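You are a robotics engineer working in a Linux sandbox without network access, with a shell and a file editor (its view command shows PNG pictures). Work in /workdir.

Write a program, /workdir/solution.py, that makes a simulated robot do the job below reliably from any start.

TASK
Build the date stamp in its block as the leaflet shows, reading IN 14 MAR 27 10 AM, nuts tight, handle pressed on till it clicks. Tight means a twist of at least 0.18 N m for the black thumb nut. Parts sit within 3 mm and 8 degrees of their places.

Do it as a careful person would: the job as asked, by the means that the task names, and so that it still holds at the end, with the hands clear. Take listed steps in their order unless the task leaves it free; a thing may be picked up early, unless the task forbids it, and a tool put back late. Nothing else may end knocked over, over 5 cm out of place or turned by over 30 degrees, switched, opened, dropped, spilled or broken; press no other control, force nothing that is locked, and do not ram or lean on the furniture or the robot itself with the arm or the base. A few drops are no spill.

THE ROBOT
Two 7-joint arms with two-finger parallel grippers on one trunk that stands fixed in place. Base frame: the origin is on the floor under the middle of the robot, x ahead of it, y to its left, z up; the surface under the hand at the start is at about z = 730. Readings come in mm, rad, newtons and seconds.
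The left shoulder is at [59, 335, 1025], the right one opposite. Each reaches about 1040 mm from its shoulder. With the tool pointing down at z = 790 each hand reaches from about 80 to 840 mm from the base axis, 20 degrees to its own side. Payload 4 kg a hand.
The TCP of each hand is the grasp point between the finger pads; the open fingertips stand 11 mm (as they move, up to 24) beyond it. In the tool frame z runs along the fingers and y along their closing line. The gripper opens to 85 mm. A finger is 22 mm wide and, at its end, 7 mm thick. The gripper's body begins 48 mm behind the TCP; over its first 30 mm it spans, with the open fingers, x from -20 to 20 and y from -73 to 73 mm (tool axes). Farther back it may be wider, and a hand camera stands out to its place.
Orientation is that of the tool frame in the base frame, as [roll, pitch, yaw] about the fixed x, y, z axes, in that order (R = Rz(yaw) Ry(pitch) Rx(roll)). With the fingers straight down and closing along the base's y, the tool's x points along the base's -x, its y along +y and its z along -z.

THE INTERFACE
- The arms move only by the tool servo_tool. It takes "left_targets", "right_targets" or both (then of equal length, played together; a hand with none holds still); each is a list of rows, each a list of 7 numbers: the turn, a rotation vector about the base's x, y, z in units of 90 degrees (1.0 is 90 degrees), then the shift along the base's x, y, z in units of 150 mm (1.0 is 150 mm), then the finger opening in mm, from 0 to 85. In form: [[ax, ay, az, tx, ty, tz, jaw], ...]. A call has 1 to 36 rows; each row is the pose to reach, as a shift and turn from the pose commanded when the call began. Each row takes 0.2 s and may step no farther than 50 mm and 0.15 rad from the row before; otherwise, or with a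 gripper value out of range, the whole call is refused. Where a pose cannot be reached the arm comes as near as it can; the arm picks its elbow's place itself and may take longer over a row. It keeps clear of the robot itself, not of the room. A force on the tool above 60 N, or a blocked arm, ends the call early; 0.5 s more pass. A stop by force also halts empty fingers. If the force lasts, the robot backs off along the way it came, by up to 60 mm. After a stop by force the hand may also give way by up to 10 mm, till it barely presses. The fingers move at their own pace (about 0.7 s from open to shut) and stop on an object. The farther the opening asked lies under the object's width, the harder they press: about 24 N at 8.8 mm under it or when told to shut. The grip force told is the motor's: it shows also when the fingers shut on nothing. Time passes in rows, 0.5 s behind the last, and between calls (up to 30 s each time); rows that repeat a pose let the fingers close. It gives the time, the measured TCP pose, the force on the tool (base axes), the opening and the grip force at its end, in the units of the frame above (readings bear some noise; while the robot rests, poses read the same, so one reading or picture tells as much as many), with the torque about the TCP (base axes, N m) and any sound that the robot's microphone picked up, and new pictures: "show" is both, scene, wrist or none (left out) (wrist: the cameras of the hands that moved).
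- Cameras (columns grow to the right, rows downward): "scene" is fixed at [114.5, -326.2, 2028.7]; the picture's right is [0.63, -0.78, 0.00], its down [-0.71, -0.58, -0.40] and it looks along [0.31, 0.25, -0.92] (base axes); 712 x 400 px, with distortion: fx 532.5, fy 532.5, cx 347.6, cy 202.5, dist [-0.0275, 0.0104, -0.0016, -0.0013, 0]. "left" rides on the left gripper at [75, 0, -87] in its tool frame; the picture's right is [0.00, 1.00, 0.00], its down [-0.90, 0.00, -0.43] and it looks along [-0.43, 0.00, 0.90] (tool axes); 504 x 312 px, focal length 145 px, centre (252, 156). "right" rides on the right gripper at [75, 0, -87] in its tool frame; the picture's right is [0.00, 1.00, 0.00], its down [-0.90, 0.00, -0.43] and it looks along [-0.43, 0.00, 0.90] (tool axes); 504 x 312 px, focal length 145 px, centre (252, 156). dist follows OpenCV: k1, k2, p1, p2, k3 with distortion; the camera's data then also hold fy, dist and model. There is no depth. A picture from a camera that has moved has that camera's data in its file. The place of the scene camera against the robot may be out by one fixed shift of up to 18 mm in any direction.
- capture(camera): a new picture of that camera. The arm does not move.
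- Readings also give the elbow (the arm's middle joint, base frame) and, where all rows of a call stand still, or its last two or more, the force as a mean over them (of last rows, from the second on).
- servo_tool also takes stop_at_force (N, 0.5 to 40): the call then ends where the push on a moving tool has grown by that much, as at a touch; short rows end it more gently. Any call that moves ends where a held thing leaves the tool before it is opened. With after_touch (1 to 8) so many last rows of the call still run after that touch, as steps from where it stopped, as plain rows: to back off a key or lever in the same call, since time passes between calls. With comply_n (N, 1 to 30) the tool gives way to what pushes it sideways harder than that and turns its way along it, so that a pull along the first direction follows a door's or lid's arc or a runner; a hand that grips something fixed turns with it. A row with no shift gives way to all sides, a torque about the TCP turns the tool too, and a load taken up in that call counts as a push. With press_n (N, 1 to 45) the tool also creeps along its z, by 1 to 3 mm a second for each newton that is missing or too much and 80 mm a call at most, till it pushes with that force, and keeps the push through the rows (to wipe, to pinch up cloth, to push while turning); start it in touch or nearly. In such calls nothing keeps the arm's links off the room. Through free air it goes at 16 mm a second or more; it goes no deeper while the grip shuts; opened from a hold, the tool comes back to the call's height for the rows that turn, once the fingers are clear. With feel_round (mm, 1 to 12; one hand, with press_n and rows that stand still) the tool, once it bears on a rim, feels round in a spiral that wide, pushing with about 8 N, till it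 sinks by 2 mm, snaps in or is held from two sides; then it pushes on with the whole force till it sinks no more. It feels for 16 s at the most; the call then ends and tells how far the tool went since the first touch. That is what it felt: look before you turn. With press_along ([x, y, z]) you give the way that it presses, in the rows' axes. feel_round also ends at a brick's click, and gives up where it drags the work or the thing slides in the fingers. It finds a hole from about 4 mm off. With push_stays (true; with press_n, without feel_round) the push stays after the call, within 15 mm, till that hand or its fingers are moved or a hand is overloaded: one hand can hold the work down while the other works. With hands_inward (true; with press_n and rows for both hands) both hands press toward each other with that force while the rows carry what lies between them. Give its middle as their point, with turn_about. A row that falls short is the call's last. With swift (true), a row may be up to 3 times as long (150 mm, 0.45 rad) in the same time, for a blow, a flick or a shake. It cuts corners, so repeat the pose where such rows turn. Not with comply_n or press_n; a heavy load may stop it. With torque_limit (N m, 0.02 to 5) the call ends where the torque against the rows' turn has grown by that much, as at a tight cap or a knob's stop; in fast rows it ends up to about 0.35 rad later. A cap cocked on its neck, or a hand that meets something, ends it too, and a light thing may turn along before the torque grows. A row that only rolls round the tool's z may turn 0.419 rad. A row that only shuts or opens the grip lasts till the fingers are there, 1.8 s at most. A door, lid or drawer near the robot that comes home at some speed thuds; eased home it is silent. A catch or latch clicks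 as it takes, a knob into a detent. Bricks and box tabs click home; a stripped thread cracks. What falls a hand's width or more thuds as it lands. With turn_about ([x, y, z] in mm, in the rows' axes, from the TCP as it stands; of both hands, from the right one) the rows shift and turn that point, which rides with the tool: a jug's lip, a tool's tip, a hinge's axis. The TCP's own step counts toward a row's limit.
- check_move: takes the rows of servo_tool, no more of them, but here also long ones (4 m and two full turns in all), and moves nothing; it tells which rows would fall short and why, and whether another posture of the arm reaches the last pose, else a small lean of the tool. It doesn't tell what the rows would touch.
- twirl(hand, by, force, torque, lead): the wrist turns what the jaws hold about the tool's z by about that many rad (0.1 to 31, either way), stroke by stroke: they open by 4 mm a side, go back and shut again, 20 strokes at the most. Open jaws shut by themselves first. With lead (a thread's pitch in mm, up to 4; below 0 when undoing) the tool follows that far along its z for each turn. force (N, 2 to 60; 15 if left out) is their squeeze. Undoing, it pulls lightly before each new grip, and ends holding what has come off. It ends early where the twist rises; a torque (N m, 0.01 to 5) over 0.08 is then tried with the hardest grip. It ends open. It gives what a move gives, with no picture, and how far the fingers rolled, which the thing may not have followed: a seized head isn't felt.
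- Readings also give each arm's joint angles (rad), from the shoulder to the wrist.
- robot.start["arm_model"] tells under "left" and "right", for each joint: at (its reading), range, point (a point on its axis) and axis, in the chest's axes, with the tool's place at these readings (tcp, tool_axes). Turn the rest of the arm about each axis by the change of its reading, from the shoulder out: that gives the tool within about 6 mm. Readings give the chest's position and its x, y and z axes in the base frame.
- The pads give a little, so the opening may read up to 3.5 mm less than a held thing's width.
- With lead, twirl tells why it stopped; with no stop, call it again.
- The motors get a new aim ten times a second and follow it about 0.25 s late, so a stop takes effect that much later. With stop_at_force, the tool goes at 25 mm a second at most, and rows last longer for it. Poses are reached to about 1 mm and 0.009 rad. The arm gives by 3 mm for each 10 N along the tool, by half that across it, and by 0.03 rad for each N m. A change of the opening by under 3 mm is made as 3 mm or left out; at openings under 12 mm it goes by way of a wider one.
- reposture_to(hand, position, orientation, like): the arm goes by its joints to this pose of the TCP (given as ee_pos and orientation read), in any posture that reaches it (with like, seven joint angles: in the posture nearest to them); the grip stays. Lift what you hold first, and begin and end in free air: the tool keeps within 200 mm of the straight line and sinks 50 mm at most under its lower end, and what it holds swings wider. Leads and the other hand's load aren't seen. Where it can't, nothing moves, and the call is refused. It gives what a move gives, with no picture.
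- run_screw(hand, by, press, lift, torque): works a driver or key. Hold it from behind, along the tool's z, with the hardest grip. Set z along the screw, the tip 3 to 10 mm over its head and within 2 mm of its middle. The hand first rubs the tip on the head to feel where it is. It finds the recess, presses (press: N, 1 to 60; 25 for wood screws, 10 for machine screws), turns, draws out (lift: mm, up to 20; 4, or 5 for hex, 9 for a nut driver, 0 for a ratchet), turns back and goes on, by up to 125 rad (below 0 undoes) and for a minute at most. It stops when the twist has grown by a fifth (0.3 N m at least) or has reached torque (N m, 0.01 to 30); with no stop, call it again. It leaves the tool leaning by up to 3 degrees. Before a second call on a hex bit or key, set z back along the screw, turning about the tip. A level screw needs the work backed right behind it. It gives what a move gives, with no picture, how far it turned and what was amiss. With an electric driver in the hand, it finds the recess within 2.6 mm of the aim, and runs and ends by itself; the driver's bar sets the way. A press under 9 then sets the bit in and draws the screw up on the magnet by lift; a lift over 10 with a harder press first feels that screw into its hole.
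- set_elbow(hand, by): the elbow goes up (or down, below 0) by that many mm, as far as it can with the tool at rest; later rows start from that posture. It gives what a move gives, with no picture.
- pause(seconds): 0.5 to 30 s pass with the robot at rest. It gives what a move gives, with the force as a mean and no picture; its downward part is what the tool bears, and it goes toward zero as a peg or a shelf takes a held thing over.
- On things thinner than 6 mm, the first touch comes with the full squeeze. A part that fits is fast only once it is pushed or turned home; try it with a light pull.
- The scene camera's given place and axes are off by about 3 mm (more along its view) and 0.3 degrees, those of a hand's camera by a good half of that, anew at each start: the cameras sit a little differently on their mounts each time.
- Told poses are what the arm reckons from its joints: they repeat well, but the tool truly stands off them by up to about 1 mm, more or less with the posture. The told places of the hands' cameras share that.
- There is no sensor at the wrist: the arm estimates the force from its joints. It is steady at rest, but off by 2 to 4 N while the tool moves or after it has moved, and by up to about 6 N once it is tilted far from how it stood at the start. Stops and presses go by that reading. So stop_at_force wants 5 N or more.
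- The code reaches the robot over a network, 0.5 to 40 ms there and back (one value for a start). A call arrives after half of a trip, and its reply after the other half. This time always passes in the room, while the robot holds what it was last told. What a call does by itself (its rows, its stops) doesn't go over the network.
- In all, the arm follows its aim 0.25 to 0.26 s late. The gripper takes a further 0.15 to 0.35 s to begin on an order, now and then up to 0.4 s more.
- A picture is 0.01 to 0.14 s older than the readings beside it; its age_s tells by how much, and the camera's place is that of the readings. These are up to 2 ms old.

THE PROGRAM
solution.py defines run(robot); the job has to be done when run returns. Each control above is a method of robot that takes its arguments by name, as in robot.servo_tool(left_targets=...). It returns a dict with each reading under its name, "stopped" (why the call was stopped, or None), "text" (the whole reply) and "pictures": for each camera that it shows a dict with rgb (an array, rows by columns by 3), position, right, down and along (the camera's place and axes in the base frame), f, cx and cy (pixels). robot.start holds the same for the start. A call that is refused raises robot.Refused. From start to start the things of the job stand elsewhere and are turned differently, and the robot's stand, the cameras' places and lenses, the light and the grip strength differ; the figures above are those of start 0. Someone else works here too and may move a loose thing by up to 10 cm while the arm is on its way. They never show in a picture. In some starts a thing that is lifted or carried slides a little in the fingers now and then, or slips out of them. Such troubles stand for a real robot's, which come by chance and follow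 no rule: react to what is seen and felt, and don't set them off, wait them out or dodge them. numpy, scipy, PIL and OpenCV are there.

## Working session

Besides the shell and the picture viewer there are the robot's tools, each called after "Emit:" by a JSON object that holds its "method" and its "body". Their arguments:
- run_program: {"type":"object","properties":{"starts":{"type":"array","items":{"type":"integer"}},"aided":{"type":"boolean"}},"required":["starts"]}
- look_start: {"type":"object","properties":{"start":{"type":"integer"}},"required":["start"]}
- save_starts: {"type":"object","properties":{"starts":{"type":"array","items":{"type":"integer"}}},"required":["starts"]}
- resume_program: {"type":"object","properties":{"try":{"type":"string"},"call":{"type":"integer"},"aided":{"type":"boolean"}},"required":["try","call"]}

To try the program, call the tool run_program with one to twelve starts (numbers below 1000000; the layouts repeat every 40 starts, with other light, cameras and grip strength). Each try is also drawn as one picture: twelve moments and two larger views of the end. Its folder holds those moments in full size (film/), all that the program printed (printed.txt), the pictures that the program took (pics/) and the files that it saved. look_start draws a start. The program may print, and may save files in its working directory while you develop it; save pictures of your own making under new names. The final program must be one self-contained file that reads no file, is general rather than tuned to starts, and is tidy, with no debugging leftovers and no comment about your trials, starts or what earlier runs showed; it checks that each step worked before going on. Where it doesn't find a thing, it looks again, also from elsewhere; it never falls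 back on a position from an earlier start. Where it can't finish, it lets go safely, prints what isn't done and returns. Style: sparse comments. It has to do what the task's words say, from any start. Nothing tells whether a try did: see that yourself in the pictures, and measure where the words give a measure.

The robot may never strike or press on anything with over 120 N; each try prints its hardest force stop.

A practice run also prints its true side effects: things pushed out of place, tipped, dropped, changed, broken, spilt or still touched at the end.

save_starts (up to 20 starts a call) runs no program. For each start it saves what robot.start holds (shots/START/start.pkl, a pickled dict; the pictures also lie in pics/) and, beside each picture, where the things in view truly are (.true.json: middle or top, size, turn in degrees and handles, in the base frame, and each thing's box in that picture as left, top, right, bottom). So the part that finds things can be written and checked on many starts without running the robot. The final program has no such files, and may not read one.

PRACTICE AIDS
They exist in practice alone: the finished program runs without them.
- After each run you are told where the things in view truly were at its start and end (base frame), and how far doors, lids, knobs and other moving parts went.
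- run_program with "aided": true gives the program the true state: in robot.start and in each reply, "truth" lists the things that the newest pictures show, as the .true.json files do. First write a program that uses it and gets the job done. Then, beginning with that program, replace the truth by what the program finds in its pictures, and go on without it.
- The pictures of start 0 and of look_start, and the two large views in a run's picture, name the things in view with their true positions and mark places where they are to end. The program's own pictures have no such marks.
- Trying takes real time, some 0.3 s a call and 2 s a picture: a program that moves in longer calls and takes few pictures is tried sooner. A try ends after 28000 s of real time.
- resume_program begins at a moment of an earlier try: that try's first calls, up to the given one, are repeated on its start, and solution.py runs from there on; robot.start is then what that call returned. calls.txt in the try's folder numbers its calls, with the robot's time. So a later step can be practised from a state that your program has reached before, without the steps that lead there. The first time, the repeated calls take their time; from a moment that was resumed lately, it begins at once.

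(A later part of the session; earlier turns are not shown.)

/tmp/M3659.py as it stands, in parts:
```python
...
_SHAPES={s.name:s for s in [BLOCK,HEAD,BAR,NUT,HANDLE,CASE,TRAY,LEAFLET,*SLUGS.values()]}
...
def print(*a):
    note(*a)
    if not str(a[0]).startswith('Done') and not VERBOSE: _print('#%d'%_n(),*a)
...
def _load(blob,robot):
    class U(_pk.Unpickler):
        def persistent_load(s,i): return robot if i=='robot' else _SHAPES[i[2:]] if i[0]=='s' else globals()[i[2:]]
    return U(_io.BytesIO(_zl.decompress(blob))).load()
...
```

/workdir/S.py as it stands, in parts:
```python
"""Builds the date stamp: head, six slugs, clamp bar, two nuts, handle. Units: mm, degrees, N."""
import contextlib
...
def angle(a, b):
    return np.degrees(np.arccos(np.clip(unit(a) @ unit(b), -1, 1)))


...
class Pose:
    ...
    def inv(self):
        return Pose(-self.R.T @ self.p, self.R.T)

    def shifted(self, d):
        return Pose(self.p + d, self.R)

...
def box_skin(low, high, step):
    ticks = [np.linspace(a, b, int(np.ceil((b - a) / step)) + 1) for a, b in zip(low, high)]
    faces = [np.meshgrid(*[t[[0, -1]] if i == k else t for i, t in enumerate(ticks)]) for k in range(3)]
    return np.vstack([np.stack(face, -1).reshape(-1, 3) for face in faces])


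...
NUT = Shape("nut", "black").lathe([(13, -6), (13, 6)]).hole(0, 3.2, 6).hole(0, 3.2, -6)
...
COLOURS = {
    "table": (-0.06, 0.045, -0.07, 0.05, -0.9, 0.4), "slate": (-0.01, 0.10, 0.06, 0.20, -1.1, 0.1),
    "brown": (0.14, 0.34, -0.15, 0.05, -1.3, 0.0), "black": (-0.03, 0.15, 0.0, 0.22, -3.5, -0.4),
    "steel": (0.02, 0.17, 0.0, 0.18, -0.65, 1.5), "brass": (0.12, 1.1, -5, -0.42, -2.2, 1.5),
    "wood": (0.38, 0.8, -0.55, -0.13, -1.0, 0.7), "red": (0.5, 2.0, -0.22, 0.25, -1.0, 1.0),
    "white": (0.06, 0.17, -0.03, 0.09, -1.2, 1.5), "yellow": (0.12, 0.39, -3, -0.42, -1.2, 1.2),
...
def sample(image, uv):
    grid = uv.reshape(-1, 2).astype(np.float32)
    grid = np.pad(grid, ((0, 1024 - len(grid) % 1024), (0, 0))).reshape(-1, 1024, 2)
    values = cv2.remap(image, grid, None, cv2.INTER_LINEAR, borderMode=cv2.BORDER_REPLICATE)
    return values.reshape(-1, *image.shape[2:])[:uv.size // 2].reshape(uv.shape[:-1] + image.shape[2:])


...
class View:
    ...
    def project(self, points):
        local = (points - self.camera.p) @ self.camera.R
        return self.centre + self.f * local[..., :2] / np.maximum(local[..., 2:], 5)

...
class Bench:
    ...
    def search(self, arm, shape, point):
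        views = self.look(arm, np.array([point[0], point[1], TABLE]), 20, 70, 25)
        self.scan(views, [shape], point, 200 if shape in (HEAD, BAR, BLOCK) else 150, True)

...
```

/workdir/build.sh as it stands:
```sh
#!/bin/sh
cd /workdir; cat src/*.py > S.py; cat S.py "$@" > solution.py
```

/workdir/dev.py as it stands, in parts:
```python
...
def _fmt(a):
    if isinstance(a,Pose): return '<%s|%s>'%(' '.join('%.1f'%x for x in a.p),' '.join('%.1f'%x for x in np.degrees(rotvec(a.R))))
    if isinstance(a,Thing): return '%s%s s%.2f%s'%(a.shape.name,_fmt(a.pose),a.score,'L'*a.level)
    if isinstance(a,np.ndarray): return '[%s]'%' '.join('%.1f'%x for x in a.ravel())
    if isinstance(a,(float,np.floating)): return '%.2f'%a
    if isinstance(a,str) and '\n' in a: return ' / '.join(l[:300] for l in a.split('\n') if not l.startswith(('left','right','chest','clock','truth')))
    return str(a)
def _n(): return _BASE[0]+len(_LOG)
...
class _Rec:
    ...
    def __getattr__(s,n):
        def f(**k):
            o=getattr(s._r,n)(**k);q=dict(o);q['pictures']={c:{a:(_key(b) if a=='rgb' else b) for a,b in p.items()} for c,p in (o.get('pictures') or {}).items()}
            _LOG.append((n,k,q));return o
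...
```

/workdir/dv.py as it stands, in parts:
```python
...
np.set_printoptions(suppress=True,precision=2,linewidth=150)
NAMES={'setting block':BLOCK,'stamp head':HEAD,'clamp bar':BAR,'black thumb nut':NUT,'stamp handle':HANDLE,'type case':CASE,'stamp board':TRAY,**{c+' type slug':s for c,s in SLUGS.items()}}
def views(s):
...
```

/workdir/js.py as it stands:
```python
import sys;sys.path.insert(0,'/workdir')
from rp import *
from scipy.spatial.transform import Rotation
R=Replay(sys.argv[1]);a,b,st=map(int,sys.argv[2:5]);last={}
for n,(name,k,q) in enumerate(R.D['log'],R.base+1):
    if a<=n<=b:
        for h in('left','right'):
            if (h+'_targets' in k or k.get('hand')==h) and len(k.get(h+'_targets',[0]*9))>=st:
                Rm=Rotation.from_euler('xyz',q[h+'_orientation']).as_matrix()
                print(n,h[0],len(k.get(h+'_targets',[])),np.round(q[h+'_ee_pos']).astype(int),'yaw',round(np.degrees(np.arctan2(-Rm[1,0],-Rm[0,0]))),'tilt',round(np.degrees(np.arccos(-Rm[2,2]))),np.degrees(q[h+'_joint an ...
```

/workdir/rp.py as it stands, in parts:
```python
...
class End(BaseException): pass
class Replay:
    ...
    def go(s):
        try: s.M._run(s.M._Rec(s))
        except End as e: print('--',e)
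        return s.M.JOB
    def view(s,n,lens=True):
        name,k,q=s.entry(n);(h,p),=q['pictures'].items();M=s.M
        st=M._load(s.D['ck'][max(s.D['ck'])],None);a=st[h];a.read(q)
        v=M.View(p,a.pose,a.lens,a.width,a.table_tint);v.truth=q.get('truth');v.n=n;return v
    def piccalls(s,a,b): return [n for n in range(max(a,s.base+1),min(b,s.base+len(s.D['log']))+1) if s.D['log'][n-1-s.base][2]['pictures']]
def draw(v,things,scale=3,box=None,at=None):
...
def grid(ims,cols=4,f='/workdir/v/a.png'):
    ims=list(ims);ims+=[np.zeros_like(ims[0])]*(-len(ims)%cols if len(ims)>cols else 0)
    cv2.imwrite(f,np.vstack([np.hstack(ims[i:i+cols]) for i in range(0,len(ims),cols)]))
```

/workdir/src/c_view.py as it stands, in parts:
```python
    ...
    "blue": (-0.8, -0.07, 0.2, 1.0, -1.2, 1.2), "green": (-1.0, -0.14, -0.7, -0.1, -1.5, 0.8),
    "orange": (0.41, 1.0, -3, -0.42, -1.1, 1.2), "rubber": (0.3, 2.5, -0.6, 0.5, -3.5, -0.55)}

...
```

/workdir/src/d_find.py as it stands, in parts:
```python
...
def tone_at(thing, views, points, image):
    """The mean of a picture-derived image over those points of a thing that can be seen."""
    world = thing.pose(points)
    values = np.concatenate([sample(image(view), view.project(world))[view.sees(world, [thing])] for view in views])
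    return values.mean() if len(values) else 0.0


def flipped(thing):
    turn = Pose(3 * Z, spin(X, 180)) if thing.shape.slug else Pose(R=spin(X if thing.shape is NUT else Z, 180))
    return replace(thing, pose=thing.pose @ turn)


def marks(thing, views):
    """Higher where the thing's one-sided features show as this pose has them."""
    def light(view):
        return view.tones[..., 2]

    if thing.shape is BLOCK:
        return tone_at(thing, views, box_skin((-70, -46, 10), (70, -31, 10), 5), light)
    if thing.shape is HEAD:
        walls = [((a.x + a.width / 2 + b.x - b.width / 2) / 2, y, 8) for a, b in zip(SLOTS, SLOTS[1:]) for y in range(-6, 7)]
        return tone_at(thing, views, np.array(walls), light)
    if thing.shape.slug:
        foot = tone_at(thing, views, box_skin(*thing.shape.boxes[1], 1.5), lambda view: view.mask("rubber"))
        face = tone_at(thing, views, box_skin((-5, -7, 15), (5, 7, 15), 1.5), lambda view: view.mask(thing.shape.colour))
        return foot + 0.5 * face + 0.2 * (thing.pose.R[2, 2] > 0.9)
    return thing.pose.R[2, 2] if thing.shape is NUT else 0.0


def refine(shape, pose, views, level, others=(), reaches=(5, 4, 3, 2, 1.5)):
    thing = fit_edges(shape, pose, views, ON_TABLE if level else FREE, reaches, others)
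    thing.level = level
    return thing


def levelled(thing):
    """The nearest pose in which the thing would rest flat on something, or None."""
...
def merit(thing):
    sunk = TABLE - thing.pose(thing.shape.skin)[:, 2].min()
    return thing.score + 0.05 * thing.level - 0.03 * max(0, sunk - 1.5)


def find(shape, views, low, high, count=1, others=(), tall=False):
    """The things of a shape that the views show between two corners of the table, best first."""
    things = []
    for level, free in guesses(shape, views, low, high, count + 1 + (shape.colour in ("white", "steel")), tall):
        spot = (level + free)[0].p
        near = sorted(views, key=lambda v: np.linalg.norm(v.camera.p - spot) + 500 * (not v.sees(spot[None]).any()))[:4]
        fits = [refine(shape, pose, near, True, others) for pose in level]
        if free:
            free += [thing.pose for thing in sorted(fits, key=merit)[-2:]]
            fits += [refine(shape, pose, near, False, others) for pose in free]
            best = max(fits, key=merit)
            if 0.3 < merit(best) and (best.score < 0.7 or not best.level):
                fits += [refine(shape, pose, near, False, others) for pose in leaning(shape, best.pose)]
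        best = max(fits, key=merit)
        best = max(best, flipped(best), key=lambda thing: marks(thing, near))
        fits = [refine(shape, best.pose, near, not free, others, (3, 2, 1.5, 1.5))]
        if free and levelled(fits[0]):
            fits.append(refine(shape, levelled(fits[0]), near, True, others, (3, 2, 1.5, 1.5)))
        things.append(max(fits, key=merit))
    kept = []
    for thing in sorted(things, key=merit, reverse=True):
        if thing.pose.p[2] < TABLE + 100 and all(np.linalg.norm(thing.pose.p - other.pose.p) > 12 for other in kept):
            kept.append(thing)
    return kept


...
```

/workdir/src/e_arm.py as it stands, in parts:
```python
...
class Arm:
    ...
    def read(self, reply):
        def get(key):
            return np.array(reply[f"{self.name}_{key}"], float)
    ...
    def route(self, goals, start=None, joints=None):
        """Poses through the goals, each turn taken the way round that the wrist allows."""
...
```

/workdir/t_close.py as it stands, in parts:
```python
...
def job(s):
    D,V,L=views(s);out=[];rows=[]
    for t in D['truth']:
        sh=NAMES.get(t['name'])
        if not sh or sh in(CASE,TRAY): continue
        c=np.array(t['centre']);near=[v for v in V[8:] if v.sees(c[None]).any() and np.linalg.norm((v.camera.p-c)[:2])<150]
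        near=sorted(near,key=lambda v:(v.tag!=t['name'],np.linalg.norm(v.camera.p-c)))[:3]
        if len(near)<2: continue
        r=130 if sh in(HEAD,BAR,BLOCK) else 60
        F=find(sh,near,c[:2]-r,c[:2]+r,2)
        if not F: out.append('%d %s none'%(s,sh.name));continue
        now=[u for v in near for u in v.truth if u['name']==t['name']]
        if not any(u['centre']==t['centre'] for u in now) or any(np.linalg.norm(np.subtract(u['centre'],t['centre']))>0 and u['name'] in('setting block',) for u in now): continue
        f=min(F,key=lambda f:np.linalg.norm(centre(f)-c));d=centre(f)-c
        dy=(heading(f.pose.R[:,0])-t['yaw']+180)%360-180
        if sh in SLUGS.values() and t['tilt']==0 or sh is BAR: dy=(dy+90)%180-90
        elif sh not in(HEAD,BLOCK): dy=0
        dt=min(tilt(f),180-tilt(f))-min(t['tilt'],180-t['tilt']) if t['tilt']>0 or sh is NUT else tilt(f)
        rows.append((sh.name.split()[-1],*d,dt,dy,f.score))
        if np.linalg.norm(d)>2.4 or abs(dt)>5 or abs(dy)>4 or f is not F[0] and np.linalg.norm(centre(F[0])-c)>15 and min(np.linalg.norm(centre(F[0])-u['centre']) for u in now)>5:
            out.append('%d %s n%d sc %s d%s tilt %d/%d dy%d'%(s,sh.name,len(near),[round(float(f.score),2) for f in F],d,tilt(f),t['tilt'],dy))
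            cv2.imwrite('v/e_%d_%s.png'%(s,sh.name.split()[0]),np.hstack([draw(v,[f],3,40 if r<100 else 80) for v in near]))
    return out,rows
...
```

```bash
cd /workdir; cut -c1-200 runs/020_start0/notes.txt | grep -v CHECKP | sed -n 1,34p; grep -c elbow runs/020_start3/notes.txt; python3 js.py 020_start0 112 140 4 | cut -c1-120
```

```text
#18 Done: a look at the table.
#24 elbow <0.3 -0.2 0.1|0.0 0.1 0.0> [31.7 52.4 7.7 71.7 -7.3 56.3 0.4] [36.3 52.8 16.8 72.0 -15.9 57.2 6.2] 
#28 elbow <-0.1 0.2 -0.6|-0.0 0.0 -0.0> [33.0 52.4 10.1 71.8 -9.5 56.6 -75.5] [38.0 53.2 20.3 72.0 -19.1 58.1 -69.3] 
#30 elbow <0.3 -0.3 0.4|0.0 -0.1 0.1> [29.7 52.3 3.6 71.9 -3.6 55.9 -132.3] [35.6 52.7 15.5 72.1 -14.8 57.0 -124.6] 
#32 examined right block<584.9 -50.9 740.0|-0.0 0.0 -81.6> s0.48L -> block<584.6 -51.1 740.0|-0.0 0.0 -81.7> s0.52L
#32 Done: the block.
#36 elbow <-0.4 -0.1 0.1|-0.2 0.2 -0.2> [-0.0 45.6 -7.1 84.9 7.0 49.8 -30.9] [-5.2 46.7 -16.2 84.8 15.6 50.7 -37.5] 
#40 elbow <-0.1 0.4 -0.2|0.1 -0.2 0.1> [-0.5 45.9 -7.8 84.7 7.6 50.1 58.6] [-3.4 46.4 -12.9 84.5 12.3 50.6 54.9] 
#44 examined right head<597.2 -291.9 754.0|0.0 0.0 -66.5> s0.74L -> head<596.8 -292.1 754.0|-0.0 -0.0 -66.8> s0.65L
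#52 gripped right head<-0.0 0.0 20.8|180.0 -0.0 -0.4> s0.65L 0 34.00 34.10 <-0.1 -0.1 -0.8|0.0 0.2 0.0> 
#55 hover head <-1.0 0.1 21.5|-180.0 0.0 -0.2> <-0.0 0.0 20.8|180.0 -0.0 -0.4> 0.78 <-0.6 -0.5 -0.0|0.0 0.0 0.1> 0.66
#60 lowered [-0.0 -0.2 0.5] [0.9 0.4 -1.7]
#66 elbow <-0.4 -0.4 -0.1|-0.1 -0.0 0.1> [30.3 54.5 -3.4 66.8 3.4 58.9 -25.7] [25.5 55.3 -13.8 66.6 13.2 59.6 -32.1] 
#70 elbow <-0.1 -0.2 0.2|0.3 0.3 0.1> [31.6 54.3 -0.1 66.7 -0.2 59.0 67.0] [26.1 55.2 -11.9 66.4 11.0 59.6 59.6] 
#74 elbow <-0.1 -0.3 -0.3|-0.1 -0.4 -0.1> [29.7 54.3 -4.6 67.2 4.6 58.3 153.9] [25.1 55.2 -14.4 67.0 13.9 59.0 147.9] 
#76 confirm head <0.2 -0.4 0.4|-0.6 0.1 0.2> 0.81
#76 head <0.3 -0.3 0.0|-0.0 -0.0 0.2> 0.80
#76 Done: the head.
#85 elbow <0.4 0.3 -0.4|-0.2 0.1 0.4> [6.7 45.7 9.5 88.6 -9.6 46.4 -16.0] [12.0 46.4 18.6 88.9 -18.4 47.6 -8.8] 
#87 elbow <0.3 -0.0 0.3|0.0 -0.1 -0.1> [6.1 45.8 8.5 88.5 -8.6 46.4 -89.3] [11.2 46.4 17.2 88.8 -17.1 47.4 -82.3] 
#89 examined left red slug<587.2 318.8 736.0|-72.8 66.9 72.8> s0.70L -> red slug<586.7 322.5 736.0|65.4 71.7 -65.4> s0.77L
#96 gripped left red slug<5.5 0.0 19.4|0.0 -89.9 0.0> s0.77L 9.15 16.00 16.00 <0.5 0.2 0.0|-0.1 0.1 0.1> 
#112 elbow <-0.3 0.2 0.2|-0.1 0.2 -0.3> [45.2 37.0 11.3 112.4 -12.2 31.8 -79.7] [51.4 37.9 20.4 112.7 -22.5 33.4 -69.6] 
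#114 examined right red slug<390.0 -80.0 736.0|-69.3 69.3 69.3> s1.00L -> red slug<391.0 -80.1 736.0|-69.6 69.1 69.6> s0.80L
#122 gripped right red slug<-3.0 0.0 25.8|152.4 -0.0 95.8> s0.80L 4.47 16.00 16.00 <-0.4 -0.4 0.3|0.0 -0.3 -0.1> 
#125 elbow <-0.0 0.1 -0.3|0.0 0.1 0.1> [-28.0 67.9 -32.0 110.5 -42.6 44.3 152.7] [-27.6 67.6 -31.4 110.5 -43.2 44.5 153.2] 
#138 elbow <-0.2 0.1 0.2|-0.1 0.0 -0.1> [45.9 37.0 12.6 112.4 -14.2 32.1 -62.9] [52.3 38.0 21.9 112.8 -24.2 33.8 -53.1] 
#140 examined right red slug<390.0 -80.0 745.0|0.0 0.0 105.0> s1.00L -> red slug<390.6 -79.1 742.6|-0.7 -0.2 104.4> s0.74
#148 gripped right red slug<0.1 -0.0 29.0|127.1 127.1 0.4> s0.74 0.03 12.00 12.00 <0.1 -0.5 -0.1|0.2 0.1 -0.3> 
#161 examined right red slug<390.0 -80.0 745.0|0.0 0.0 120.0> s1.00L -> red slug<390.4 -79.6 743.0|-0.1 -0.3 119.7> s0.75
#163 elbow <-0.3 -0.3 0.1|0.1 0.0 0.2> [44.2 35.9 10.1 112.1 -10.5 32.8 -139.9] [51.3 36.6 20.3 112.3 -21.1 34.6 -130.0] 
#170 gripped right red slug<-0.5 -0.0 28.8|127.1 127.1 0.4> s0.75 0.00 12.00 12.00 <-0.4 -0.4 -0.3|0.2 -0.1 0.2> 
#180 elbow <0.4 0.0 0.0|-0.2 0.1 -0.1> [31.5 37.0 -7.7 112.2 8.8 31.0 75.3] [25.5 38.2 -16.5 111.9 19.0 32.3 65.4] 
#186 examined right red slug<390.0 -80.0 745.0|0.0 0.0 120.0> s1.00L -> red slug<389.7 -79.2 742.9|-0.1 -0.2 121.1> s0.74
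34
112 r 0 [390 -80 782] yaw 126 tilt 0 [ 51  38  20 113 -23  33 -70] el [ 227 -130 1355] w 85.2 
115 r 19 [391 -69 782] yaw -121 tilt 21 [44 49  2 89  5 63 14] el [ 292 -115 1302] w 85.2 
116 r 5 [391 -66 778] yaw -90 tilt 26 [50 49 -1 92 19 61 27] el [ 270  -91 1300] w 85.2 
120 r 7 [391 -66 758] yaw -90 tilt 26 [50 51 -1 92 20 59 26] el [ 276  -83 1288] w 28.9 
124 r 12 [ 396 -101  783] yaw -75 tilt 65 [-44  87 -62 110  12  34 102] el [ 354 -630 1055] w 16.0 
125 r 0 [ 396 -101  783] yaw -75 tilt 64 [-28  68 -31 111 -43  45 153] el [ 401 -515 1188] w 16.0 
127 r 12 [ 396 -101  756] yaw -75 tilt 64 [-27  71 -30 109 -43  43 155] el [ 411 -517 1162] w 16.0 
131 r 15 [390 -80 783] yaw 15 tilt 0 [ 26  38 -16 111  19  33 141] el [ 297 -223 1356] w 84.8 
133 r 6 [390 -80 782] yaw -75 tilt 0 [ 43  37   9 112 -10  32  78] el [ 248 -160 1361] w 84.8 
135 r 5 [390 -79 783] yaw -165 tilt 0 [ 67  44  45 113 -46  43  21] el [ 181  -62 1326] w 84.8 
138 r 0 [390 -80 783] yaw 141 tilt 0 [ 52  38  22 113 -24  34 -53] el [ 224 -127 1355] w 84.8 
```

```bash
cd /workdir && cat > /tmp/t.py <<'EOF'
import sys;sys.path.insert(0,'/workdir')
from rp import *
R=Replay('020_start0');M=R.M
ims=[]
for a,b,p in((77,89,[587,320,736]),(100,114,[390,-80,736]),(130,140,[390,-80,745])):
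    for n in R.piccalls(a,b)[-4:]:
        v=R.view(n);ims.append(draw(v,[],5,32,p))
    print([(t['centre'],t['tilt'],t['yaw']) for t in v.truth if 'red' in t['name']])
grid(ims)
EOF
OMP_NUM_THREADS=1 python3 /tmp/t.py; grep examined runs/020_start5/notes.txt | cut -c1-200 | sed -n 3,7p
```

```text
[([587.0, 320.0, 736.0], 90, -154.0)]
[([391.0, -77.0, 736.0], 90, 90.0)]
[]
#84 examined left red slug<555.2 81.5 736.0|4.6 89.9 -4.6> s0.73L ->
#102 examined left red slug<478.1 76.2 736.0|-123.0 8.8 123.0> s0.77L -> red slug<475.0 76.6 736.0|6.5 89.8 -6.5> s0.69L
#132 examined right red slug<390.0 120.0 745.0|-0.0 -0.0 -135.0> s1.00L -> red slug<388.8 120.2 743.4|-0.8 0.3 43.6> s0.66
#155 examined right red slug<390.0 40.0 745.0|0.0 0.0 120.0> s1.00L -> red slug<390.2 40.0 742.7|-0.9 0.0 119.4> s0.72
#179 examined right red slug<390.0 40.0 745.0|0.0 0.0 120.0> s1.00L -> red slug<389.6 40.1 743.0|-0.6 -0.6 119.2> s0.74
```

View /workdir/v/a.png

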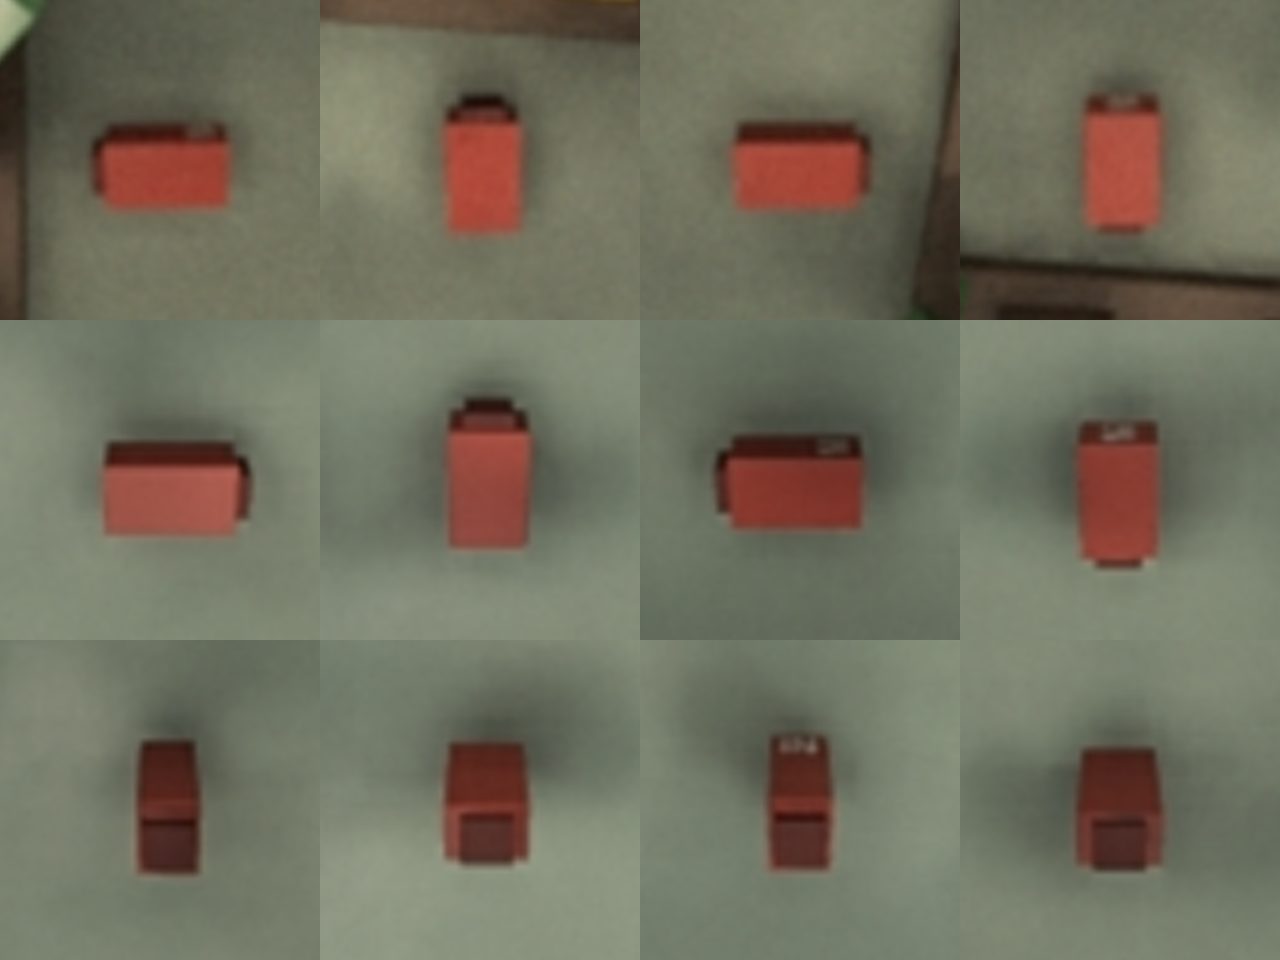

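```bash
cd /workdir && cat t_close.py | head -40; cat > ev.py <<'EOF'
"""cases(runs): every logged close look -> (run, n, shape name, prior centre, views, truth)"""
from rp import *
import re
TN={'block':'setting block','head':'stamp head','clamp bar':'clamp bar','nut':'black thumb nut','handle':'stamp handle'}
def tname(s): return TN.get(s,s.replace(' slug',' type slug'))
def centre(M,t): return t.pose({M.HEAD:[0,0,17],M.BAR:[0,0,6]}.get(t.shape,[0,0,0]))
def cases(runs,only='',limit=99):
    for run in runs:
        R=Replay(run);M=R.M;k=0
        for l in open(R.dir+'/notes.txt'):
            m=re.match(r'#(\d+) examined \w+ ([a-z ]+)<(\S+) (\S+) (\S+)\|.*->(.*)',l)
            if not m or not re.search(only,m[2]) or not m[6].strip(): continue
            k+=1
            if k>limit: break
            n=int(m[1]);p=np.array(m.group(3,4,5),float);V=[R.view(i) for i in R.piccalls(n-25,n)[-4:]]
            T=[t for v in V[::-1] for t in (v.truth or []) if t['name']==tname(m[2]) and np.linalg.norm(t['centre']-p)<35]
            J=M._load(R.D['ck'][max(c for c in R.D['ck'] if c<=n)],None)
            yield R,n,M._SHAPES[m[2]],p,V,(T[0] if T else None),J
EOF
python3 - <<'EOF'
s=open('/workdir/src/d_find.py').read()
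a=s.index('def marks(')
s=s[:a]+'''def patchiness(slug, view):
    """How far a picture is from showing each face of a slug in one tone, and its foot in that of rubber."""
    middle = slug.pose([0, 0, 1.5])
    reach = int(26 * view.f / np.linalg.norm(middle - view.camera.p))
    uv = view.project(middle) + np.mgrid[-reach:reach:0.7, -reach:reach:0.7].reshape(2, -1).T
    uv = uv[sample(view.clear, uv) > 0.99]
    camera = slug.pose.inv() @ view.camera
    rays = np.c_[(uv - view.centre) / view.f, np.ones(len(uv))] @ camera.R.T + 1e-9
    body, foot = slug.shape.boxes
    faces, nearest = np.full(len(uv), -1), np.full(len(uv), np.inf)
    for k, (low, high) in enumerate([(body[0] - [2, 2, 6], body[1] + [2, 2, 6]), body, foot]):
        t0, t1 = (low - camera.p) / rays, (high - camera.p) / rays
        enter = np.minimum(t0, t1)
        hit = enter.max(1) < np.minimum(nearest, np.maximum(t0, t1).min(1))
        faces[hit] = 3 * k + enter[hit].argmax(1) if k else 0
        nearest[hit] = enter[hit].max(1) if k else np.inf
    tones, total = sample(view.tones, uv), 0.0
    for face in set(faces) - {-1}:
        tone = np.median(tones[faces == face], axis=0)
        if face >= 6:
            tone = np.clip(tone, *np.reshape(COLOURS["rubber"], (3, 2)).T)
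        total += np.minimum(np.linalg.norm(tones[faces == face] - tone, axis=1), 0.6).sum()
    return total / max(1, (faces >= 0).sum())


'''+s[a:]
open('/workdir/src/d_find.py','w').write(s)
EOF
cat > /tmp/t.py <<'EOF'
import sys;sys.path.insert(0,'/workdir')
from ev import *
for R,n,sh,p,V,T,J in cases(['020_start3','020_start0','020_start5'],'slug',8):
    M=R.M;M.COLOURS['rubber']=(.45,1.1,-.4,.3,-3.5,-.4)
    t=M.find(sh,V,p[:2]-45,p[:2]+45,1,[x for x in J['things'] if x.shape is M.CASE])[0]
    f=M.flipped(t);a,b=[np.array([M.patchiness(x,v) for v in V]) for x in (t,f)]
    ft=[M.tone_at(t,V,M.box_skin(*sh.boxes[1],1.5),lambda v:v.tones[...,k]) for k in range(3)]
    print(R.dir[-10:],n,sh.name,round(M.angle(t.pose.R[:,2],M.Z)),t.level,T and T['tilt'],T and (t.pose.inv()(T['centre'])).round(1),((b-a)*1000).round(),np.round(ft,2))
EOF
OMP_NUM_THREADS=1 python3 /tmp/t.py
```

```text
from dv import *
import sys,collections
from multiprocessing import Pool
def job(s):
    D,V,L=views(s);out=[];rows=[]
    for t in D['truth']:
        sh=NAMES.get(t['name'])
        if not sh or sh in(CASE,TRAY): continue
        c=np.array(t['centre']);near=[v for v in V[8:] if v.sees(c[None]).any() and np.linalg.norm((v.camera.p-c)[:2])<150]
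        near=sorted(near,key=lambda v:(v.tag!=t['name'],np.linalg.norm(v.camera.p-c)))[:3]
        if len(near)<2: continue
        r=130 if sh in(HEAD,BAR,BLOCK) else 60
        F=find(sh,near,c[:2]-r,c[:2]+r,2)
        if not F: out.append('%d %s none'%(s,sh.name));continue
        now=[u for v in near for u in v.truth if u['name']==t['name']]
        if not any(u['centre']==t['centre'] for u in now) or any(np.linalg.norm(np.subtract(u['centre'],t['centre']))>0 and u['name'] in('setting block',) for u in now): continue
        f=min(F,key=lambda f:np.linalg.norm(centre(f)-c));d=centre(f)-c
        dy=(heading(f.pose.R[:,0])-t['yaw']+180)%360-180
        if sh in SLUGS.values() and t['tilt']==0 or sh is BAR: dy=(dy+90)%180-90
        elif sh not in(HEAD,BLOCK): dy=0
        dt=min(tilt(f),180-tilt(f))-min(t['tilt'],180-t['tilt']) if t['tilt']>0 or sh is NUT else tilt(f)
        rows.append((sh.name.split()[-1],*d,dt,dy,f.score))
        if np.linalg.norm(d)>2.4 or abs(dt)>5 or abs(dy)>4 or f is not F[0] and np.linalg.norm(centre(F[0])-c)>15 and min(np.linalg.norm(centre(F[0])-u['centre']) for u in now)>5:
            out.append('%d %s n%d sc %s d%s tilt %d/%d dy%d'%(s,sh.name,len(near),[round(float(f.score),2) for f in F],d,tilt(f),t['tilt'],dy))
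            cv2.imwrite('v/e_%d_%s.png'%(s,sh.name.split()[0]),np.hstack([draw(v,[f],3,40 if r<100 else 80) for v in near]))
    return out,rows
if __name__=='__main__':
    R=Pool(2).map(job,list(map(int,sys.argv[1:])) or list(runs()))
    for o,_ in R:
        for l in o: print(l)
    G=collections.defaultdict(list)
    for _,rows in R:
        for r in rows: G[r[0]].append(r[1:])
    for k,v in G.items(): v=np.array(v);print(k,len(v),'med',np.median(v,0),'mad',1.48*np.median(abs(v-np.median(v,0)),0),'minscore %.2f'%v[:,-1].min())
020_start3 110 red slug 90 True 90 [-0.3  0.  -0.2] [13. 17.  6. 15.] [ 0.35 -0.   -0.68]
020_start3 138 red slug 0 True 0 [-0.1  0.1 -0. ] [89. 29. 25. 29.] [ 0.21 -0.01 -0.65]
020_start3 185 white slug 0 True 0 [ 0.2  0.1 -0. ] [100. 108.  97.  97.] [ 0.12 -0.   -0.79]
020_start3 210 white slug 0 True 0 [ 0.3  0.2 -0. ] [108.  98. 102. 116.] [ 0.03  0.   -0.45]
020_start3 262 yellow slug 90 True 90 [-0.5  0.  -0.2] [19. 18. 18. 20.] [ 0.23 -0.22 -0.69]
020_start3 289 yellow slug 0 True 0 [-0.4 -0.6 -0. ] [134.  83.  94.  96.] [ 0.11 -0.21 -0.58]
020_start3 330 blue slug 90 True 90 [0.2 0.  0.4] [23. 24. 32. 18.] [ 0.12  0.11 -0.83]
020_start3 354 blue slug 90 True 90 [ 0.2 -0.  -0.3] [43. 14. 16. 16.] [ 0.1   0.12 -0.54]
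020_start0 89 red slug 90 True 90 [0.  0.  2.5] [-20. -11. -16. -10.] [ 0.23 -0.01 -0.25]
020_start0 114 red slug 90 True 90 [ 0.  -0.   3.1] [-23. -11. -15. -11.] [ 0.21 -0.01 -0.34]
020_start0 140 red slug 1 False None None [-11. -13. -13.  -2.] [ 0.23 -0.02 -0.57]
020_start0 161 red slug 0 False 180 [-0.1  0.5  2. ] [ -4.  -5. -14.  -3.] [ 0.25 -0.03 -0.56]
020_start0 186 red slug 0 False 180 [0.5 0.4 2.1] [-8. -6. -9. -7.] [ 0.27 -0.03 -0.53]
020_start0 207 red slug 0 False None None [ -4.  -6. -15.  -4.] [ 0.24 -0.02 -0.56]
020_start0 230 red slug 1 False 180 [-0.1  0.   1.8] [ -8.  -5. -11.  -6.] [ 0.25 -0.03 -0.52]
020_start0 251 red slug 0 False None None [ -6.  -5. -12.  -4.] [ 0.24 -0.03 -0.54]
020_start5 102 red slug 90 True 90 [ 0.  -0.8  0.1] [16. 21.  7. 21.] [ 0.35 -0.03 -0.59]
020_start5 132 red slug 1 False 180 [ 0.7 -1.   1.6] [-4. -1. -1. -3.] [ 0.23 -0.04 -0.55]
020_start5 155 red slug 1 False None None [-8.  8.  7.  2.] [ 0.23 -0.03 -0.53]
020_start5 179 red slug 1 False 180 [-0.7 -1.2  2. ] [ 1. -4.  8. -7.] [ 0.23 -0.02 -0.52]
020_start5 203 red slug 0 False None None [-4. 12.  7.  1.] [ 0.23 -0.03 -0.53]
020_start5 228 red slug 0 False 180 [-0.1 -1.   2. ] [-4. 11.  3. -2.] [ 0.25 -0.03 -0.55]
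020_start5 253 red slug 1 False None None [-5.  7.  3. -3.] [ 0.23 -0.03 -0.53]
020_start5 278 red slug 0 False 180 [-0.3 -0.9  2.1] [-8.  9.  0. -0.] [ 0.24 -0.03 -0.52]
```

```bash
cd /workdir && python3 - <<'EOF'
s=open('src/d_find.py').read()
a=s.index('''    if thing.shape.slug:
        foot = tone_at''');b=s.index("    return thing.pose.R[2, 2] if thing.shape is NUT")
s=s[:a]+'''    if thing.shape.slug:
        return merit(thing) - 8 * np.mean([patchiness(thing, view) for view in views])
'''+s[b:]
a=s.index("        best = max(best, flipped(best), key=lambda");b=s.index("    kept = []")
s=s[:a]+'''        ways = []
        for way in (best, flipped(best)):
            fits = [refine(shape, way.pose, near, not free, others, (3, 2, 1.5, 1.5))]
            if free and levelled(fits[0]):
                fits.append(refine(shape, levelled(fits[0]), near, True, others, (3, 2, 1.5, 1.5)))
            ways.append(max(fits, key=merit))
        things.append(max(ways, key=lambda thing: marks(thing, near)))
'''+s[b:]
open('src/d_find.py','w').write(s)
s=open('src/c_view.py').read()
s=s.replace('"rubber": (0.3, 2.5, -0.6, 0.5, -3.5, -0.55)','"rubber": (0.45, 1.1, -0.4, 0.3, -3.5, -0.4)')
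open('src/c_view.py','w').write(s)
s=open('dev.py').read()
s=s.replace("            o=getattr(s._r,n)(**k);","            if _n()-max(_CK,default=0)>260: raise RuntimeError('step takes too long')\n            o=getattr(s._r,n)(**k);")
open('dev.py','w').write(s)
EOF
cat > t_ev.py <<'EOF'
from ev import *
bad=N=0
for R,n,sh,p,V,T,J in cases(sys.argv[2:],sys.argv[1],14):
    M=R.M;r=135 if sh in(M.HEAD,M.BAR,M.BLOCK) else 70 if sh is M.HANDLE else 45
    F=M.find(sh,V,p[:2]-r,p[:2]+r,1,[x for x in J['things'] if x.shape in(M.CASE,M.BLOCK) and x.shape is not sh],p[2]>758)
    if not T: continue
    N+=1
    if not F: print(R.dir[-10:],n,sh.name,'none');continue
    t=min(F,key=lambda t:np.linalg.norm(t.pose.p-p));tilt=M.angle(t.pose.R[:,2],M.Z);d=centre(M,t)-T['centre']
    dt=tilt-T['tilt'] if sh is not M.NUT else tilt-min(T['tilt'],180-T['tilt'])
    if np.linalg.norm(d)>2 or abs(dt)>4: print(R.dir[-10:],n,M._fmt(t),'tilt %d/%d'%(tilt,T['tilt']),d)
print(N,'cases')
EOF
export OMP_NUM_THREADS=1; python3 t_ev.py . 020_start3 020_start0 020_start5; ./build.sh; python3 t_close.py | cut -c1-170; grep -v "elbow\|CHECK" runs/020_start3/notes.txt | cut -c1-200 | sed -n 7,32p
```

```text
020_start5 303 red slug<389.8 40.3 743.0|-0.5 0.2 119.5> s0.75 tilt 0/180 [-1.21  0.26 -1.97]
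30 cases
1 clamp bar n3 sc [0.3, 0.42, 0.31, 0.47] d[0.71 2.48 2.14] tilt 17/29 dy-2
14 clamp bar n2 sc [0.83, 0.51, 0.57] d[ 0.25 -0.14 -1.73] tilt 6/0 dy0
2 green slug n3 sc [0.69] d[0.54 1.3  0.05] tilt 5/0 dy0
2 nut n3 sc [0.55] d[ 0.5  -0.61 -0.93] tilt 61/51 dy0
22 nut n3 sc [0.59, 0.36, 0.15] d[0.83 0.43 0.35] tilt 12/38 dy0
22 nut n3 sc [0.59] d[ 0.24 -0.52  2.28] tilt 50/39 dy0
3 blue slug n3 sc [0.75] d[ 3.49  0.09 -4.01] tilt 86/90 dy0
3 nut n3 sc [0.69] d[ 1.52  0.19 -0.65] tilt 56/49 dy0
5 head n3 sc [0.61, 0.51, 0.42] d[ -0.45 -14.97  -2.  ] tilt 0/0 dy-179
5 yellow slug n3 sc [0.85, 0.67] d[3.65 0.95 1.27] tilt 113/67 dy0
5 nut n3 sc [0.43, 0.09] d[ 1.48 -0.17  4.89] tilt 52/20 dy0
head 7 med [ 0.09 -0.24 -0.41  0.7   0.15  0.75] mad [0.59 0.52 1.   0.45 0.12 0.03] minscore 0.51
slug 69 med [0.59 0.14 0.   0.   0.   0.7 ] mad [0.27 0.57 0.   0.   0.59 0.1 ] minscore 0.49
bar 7 med [ 0.    0.33 -0.    0.   -0.09  0.74] mad [0.45 0.69 0.   0.   0.2  0.07] minscore 0.42
nut 14 med [ 0.29  0.01 -0.    0.    0.    0.69] mad [0.26 0.39 0.02 0.69 0.   0.14] minscore 0.43
handle 7 med [-0.61  0.    0.56 -0.26  0.    0.78] mad [0.37 0.33 0.84 0.59 0.   0.06] minscore 0.73
block 5 med [ 0.3   0.03 -0.    0.    0.13  0.55] mad [0.39 0.23 0.   0.   0.27 0.04] minscore 0.48
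#77 gripped right head<0.1 0.0 21.3|180.0 0.0 -0.4> s0.60L 0 34.00 34.00 <0.0 0.2 -0.3|-0.2 0.2 0.2> 
#80 hover head <-0.4 0.1 21.4|-180.0 -0.1 -0.7> <0.1 0.0 21.3|180.0 0.0 -0.4> 0.83 <-0.2 -0.0 -0.0|0.0 0.0 -0.1> 0.74
#82 lowered [0.2 0.1 -0.0] [-0.4 1.4 -2.8]
#97 confirm head <-0.0 0.1 0.6|-0.1 0.2 0.2> 0.82
#97 head <0.0 0.2 0.0|-0.0 0.0 0.1> 0.80
#97 Done: the head.
#110 examined left red slug<562.9 150.1 738.0|-69.7 -68.6 68.6> s0.58L -> red slug<562.8 149.3 738.0|-69.4 -69.1 69.1> s0.64L
#118 gripped left red slug<2.7 -0.0 21.6|88.0 88.0 54.9> s0.64L 15.04 12.00 11.90 <-0.8 -0.0 0.0|0.1 0.1 0.2> 
#138 examined right red slug<390.0 40.0 745.0|0.0 0.0 165.0> s1.00L -> red slug<389.9 40.1 745.0|0.0 0.0 166.3> s0.66L
#146 gripped right red slug<-3.0 -0.0 29.9|-180.0 -0.0 -0.0> s0.66L 0 16.00 15.80 <-0.0 -0.1 -0.2|0.2 -0.0 0.4> 
#150 hover red slug <-3.0 0.0 30.0|180.0 0.0 -1.5> <-3.0 -0.0 29.9|-180.0 -0.0 -0.0> 0.31 <-0.1 -0.3 -0.0|0.0 0.0 0.0> 0.87
#153 lowered [0.7 0.4 0.1] [-1.1 0.4 2.8]
#170 confirm red slug <1.3 -0.3 0.6|-2.5 -0.6 1.6> 0.44
#170 read True 0.72 0.00
#170 head <0.0 0.1 0.0|-0.0 0.0 -0.1> 0.83
#170 Done: the slug IN.
#185 examined left white slug<666.0 186.4 753.0|-0.0 0.0 -177.5> s0.69L -> white slug<665.8 185.9 753.0|0.0 -0.0 1.5> s0.78L
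#192 gripped left white slug<0.0 -0.0 28.9|127.2 127.2 0.3> s0.78L 0.00 14.00 13.90 <0.1 0.2 -0.2|0.2 -0.2 0.1> 
#210 examined right white slug<390.0 80.0 745.0|0.0 0.0 120.0> s1.00L -> white slug<389.3 79.9 745.0|-0.0 -0.0 119.6> s0.77L
#218 gripped right white slug<-1.5 -0.0 29.5|-180.0 -0.0 -0.4> s0.77L 0 16.00 15.80 <0.6 -0.2 -0.6|0.1 -0.2 0.1> 
#221 hover white slug <-1.3 -0.0 29.5|-180.0 0.0 0.2> <-1.5 -0.0 29.5|-180.0 -0.0 -0.4> 0.57 <0.0 0.0 -0.0|0.0 0.0 -0.1> 0.85
#227 lowered [-0.4 -0.0 0.2] [2.6 2.4 0.8]
#244 confirm white slug <-0.0 0.2 0.9|-1.5 0.4 -0.2> 0.77
#244 read True 0.46 0.31
#244 head <-0.2 0.1 0.0|-0.0 0.0 -0.0> 0.78
#244 Done: the slug 14.
```

```bash
cd /workdir && export OMP_NUM_THREADS=1; grep -v "CHECK" runs/020_start3/notes.txt | cut -c1-200 | grep -A12 "Done: the slug MAR" ; python3 js.py 020_start3 330 364 4 | cut -c1-120;  cat > /tmp/t.py <<'EOF'
import sys;sys.path.insert(0,'/workdir')
from rp import *
R=Replay('020_start3',330,own=True);M=R.M;M.VERBOSE=False
fp=M.free_places
def f(arm,shape,held,things,near):
    P=fp(arm,shape,held,things,near);print(len(P),M._fmt(held),M._fmt(arm.aim),np.degrees(arm.joints))
    for p in P[:30:3]:
        t=p@held.inv();r=arm.route([t.shifted(40*M.Z),t]);print(p.p,p.R[:,2],t.R[:,2],np.degrees(r[1]).round(),round(r[2]))
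    if R.n>360: raise End('x')
    return P
M.free_places=f
R.go()
EOF
python3 /tmp/t.py
```

```text
#321 Done: the slug MAR.
#330 examined left blue slug<752.7 33.2 738.0|76.9 55.8 55.8> s0.72L -> blue slug<752.7 32.4 738.0|-59.4 82.8 -82.8> s0.79L
#337 gripped left blue slug<-4.3 -0.0 18.6|60.5 60.5 74.5> s0.79L 10.24 14.00 13.90 <0.6 -0.3 0.1|-0.1 0.2 0.0> 
#348 elbow <0.2 0.1 0.6|0.1 0.2 -0.1> [36.5 44.1 -8.0 95.3 8.3 41.0 41.3] [31.6 45.1 -16.0 95.3 16.9 41.8 34.2] 
#352 elbow <0.0 0.1 -0.8|-0.1 -0.1 0.0> [37.6 43.9 -6.3 95.4 6.8 41.0 133.0] [32.9 44.7 -14.1 95.1 15.1 42.0 125.7] 
#354 examined left blue slug<430.0 0.0 738.0|-90.0 -0.0 -0.0> s1.00L -> blue slug<429.2 0.3 738.0|0.1 127.2 127.2> s0.81L
#362 gripped left blue slug<-3.1 0.0 23.2|-87.9 87.9 -55.0> s0.81L 3.47 14.00 13.90 <0.3 -0.0 -0.4|-0.1 -0.1 -0.0> 
#363 Trying again: there is no free place for the blue slug.
#363 Trying again: there is no free place for the blue slug.
#363 Trying again: there is no free place for the blue slug.
#363 Trying again: there is no free place for the blue slug.
#363 Trying again: there is no free place for the blue slug.
#363 Trying again: there is no free place for the blue slug.
331 l 13 [754  31 777] yaw 161 tilt 12 [23 69 -4 39  6 61 -7] el [ 425  185 1176] w 84.8 
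335 l 7 [753  32 758] yaw 161 tilt 12 [23 70 -4 40  6 58 -7] el [ 428  183 1167] w 28.4 
339 l 16 [430   1 772] yaw -90 tilt 12 [  62   51   28   87  -16   54 -122] el [ 219   41 1286] w 13.9 
340 l 12 [429   0 757] yaw -90 tilt 12 [  62   53   27   87  -17   53 -122] el [ 223   35 1277] w 13.9 stopped in row 12
345 l 5 [430  -1 782] yaw 180 tilt 0 [ 38  44  -7  95   7  41 -48] el [ 294  156 1328] w 84.8 
347 l 5 [431   0 782] yaw 90 tilt 0 [ 14  55 -48  94  49  54   9] el [ 392  255 1272] w 84.8 
348 l 0 [430   0 781] yaw 90 tilt 0 [ 32  45 -16  95  17  42  34] el [ 316  179 1323] w 84.8 
351 l 5 [430   0 782] yaw 0 tilt 0 [ 11  58 -55  94  54  58  96] el [ 408  269 1253] w 84.8 
352 l 0 [430   0 783] yaw 0 tilt 0 [ 33  45 -14  95  15  42 126] el [ 311  175 1325] w 84.8 
355 l 19 [431   7 782] yaw 151 tilt 15 [ 54  54  27  80 -25  67   8] el [ 266   59 1273] w 84.8 
356 l 16 [430  14 777] yaw -90 tilt 26 [ 50  45  35 114 -80  48 -47] el [ 261  104 1317] w 84.8 
360 l 7 [429  13 758] yaw -90 tilt 26 [ 49  48  33 114 -83  47 -44] el [ 273   98 1304] w 28.1 
364 l 25 [383 372 949] yaw 116 tilt 6 [ 20  11  27 115   1  57  70] el [ 141  306 1437] w 13.9 
72 <-4.3 -0.0 18.6|60.5 60.5 74.5> <753.7 32.0 782.2|174.8 -28.7 18.4> [22.52 68.58 -4.01 38.9   5.39 60.91 -7.1 ]
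[430.   0. 738.] [0. 1. 0.] [-0.    0.2  -0.98] [  62.   53.   28.   87.  -17.   53. -122.] 41
[430.   0. 738.] [-0.26  0.97  0.  ] [-0.05  0.2  -0.98] [  62.   54.   30.   85.  -21.   57. -133.] 41
[430. -40. 738.] [0.26 0.97 0.  ] [ 0.05  0.2  -0.98] [  64.   54.   25.   83.  -13.   53. -114.] 41
[430.   0. 738.] [-0.5   0.87  0.  ] [-0.1   0.18 -0.98] [  61.   55.   31.   83.  -24.   60. -144.] 30
[430. -40. 738.] [0.5  0.87 0.  ] [ 0.1   0.18 -0.98] [  64.   52.   23.   86.   -9.   48. -103.] 38
[430.   0. 738.] [-0.71  0.71  0.  ] [-0.14  0.14 -0.98] [  60.   56.   33.   83.  -28.   62. -155.] 19
[430. -40. 738.] [0.71 0.71 0.  ] [ 0.14  0.14 -0.98] [ 64.  51.  20.  90.  -5.  42. -91.] 33
[430.   0. 738.] [-0.87  0.5   0.  ] [-0.18  0.1  -0.98] [  59.   56.   34.   83.  -33.   63. -166.] 8
[430. -40. 738.] [0.87 0.5  0.  ] [ 0.18  0.1  -0.98] [ 62.  49.  17.  93.  -2.  37. -79.] 28
[430.   0. 738.] [-0.97  0.26  0.  ] [-0.2   0.05 -0.98] [ 36.  52.  -4.  83.  -2.  55. 157.] 18
142 <-3.1 0.0 23.2|-87.9 87.9 -55.0> <429.3 13.6 782.8|113.0 112.8 -26.1> [ 49.5   44.69  34.49 114.31 -78.9   47.73 -48.13]
[430. -40. 745.] [0. 0. 1.] [ 0.   -0.9  -0.44] [  7.  65.  -6. 116.  80. -59.   1.] -5
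[430. -40. 745.] [0. 0. 1.] [-0.23 -0.87 -0.44] [ -9.  71. -29. 101. 121. -43. -25.] -4
[430.   0. 745.] [0. 0. 1.] [ 0.23 -0.87 -0.44] [ 19.  67.  13. 131.  61. -83.   9.] -4
[430. -40. 745.] [0. 0. 1.] [-0.45 -0.78 -0.44] [  22.   70.   16.   86.  -74.   86. -201.] -26
[430.   0. 745.] [0. 0. 1.] [ 0.45 -0.78 -0.44] [  39.   75.   25.  141.   36. -106.   -2.] -8
[430. -40. 745.] [0. 0. 1.] [-0.64 -0.64 -0.44] [  22.   75.   13.   67.  -62.   93. -208.] -33
[430.   0. 745.] [0. 0. 1.] [ 0.64 -0.64 -0.44] [  63.   82.   30.  147.    3. -108.  -31.] -7
[430. -40. 745.] [0. 0. 1.] [-0.78 -0.45 -0.44] [ 18.  82.  -3.  46. -41. 100. 141.] -8
[430.   0. 745.] [0. 0. 1.] [ 0.78 -0.45 -0.44] [ 62.  74.   5. 144. -25. -96. -22.] -8
[430. -40. 745.] [0. 0. 1.] [-0.87 -0.23 -0.44] [ 23.  92.  -9.  20. -32. 118. 136.] -8
-- x
```

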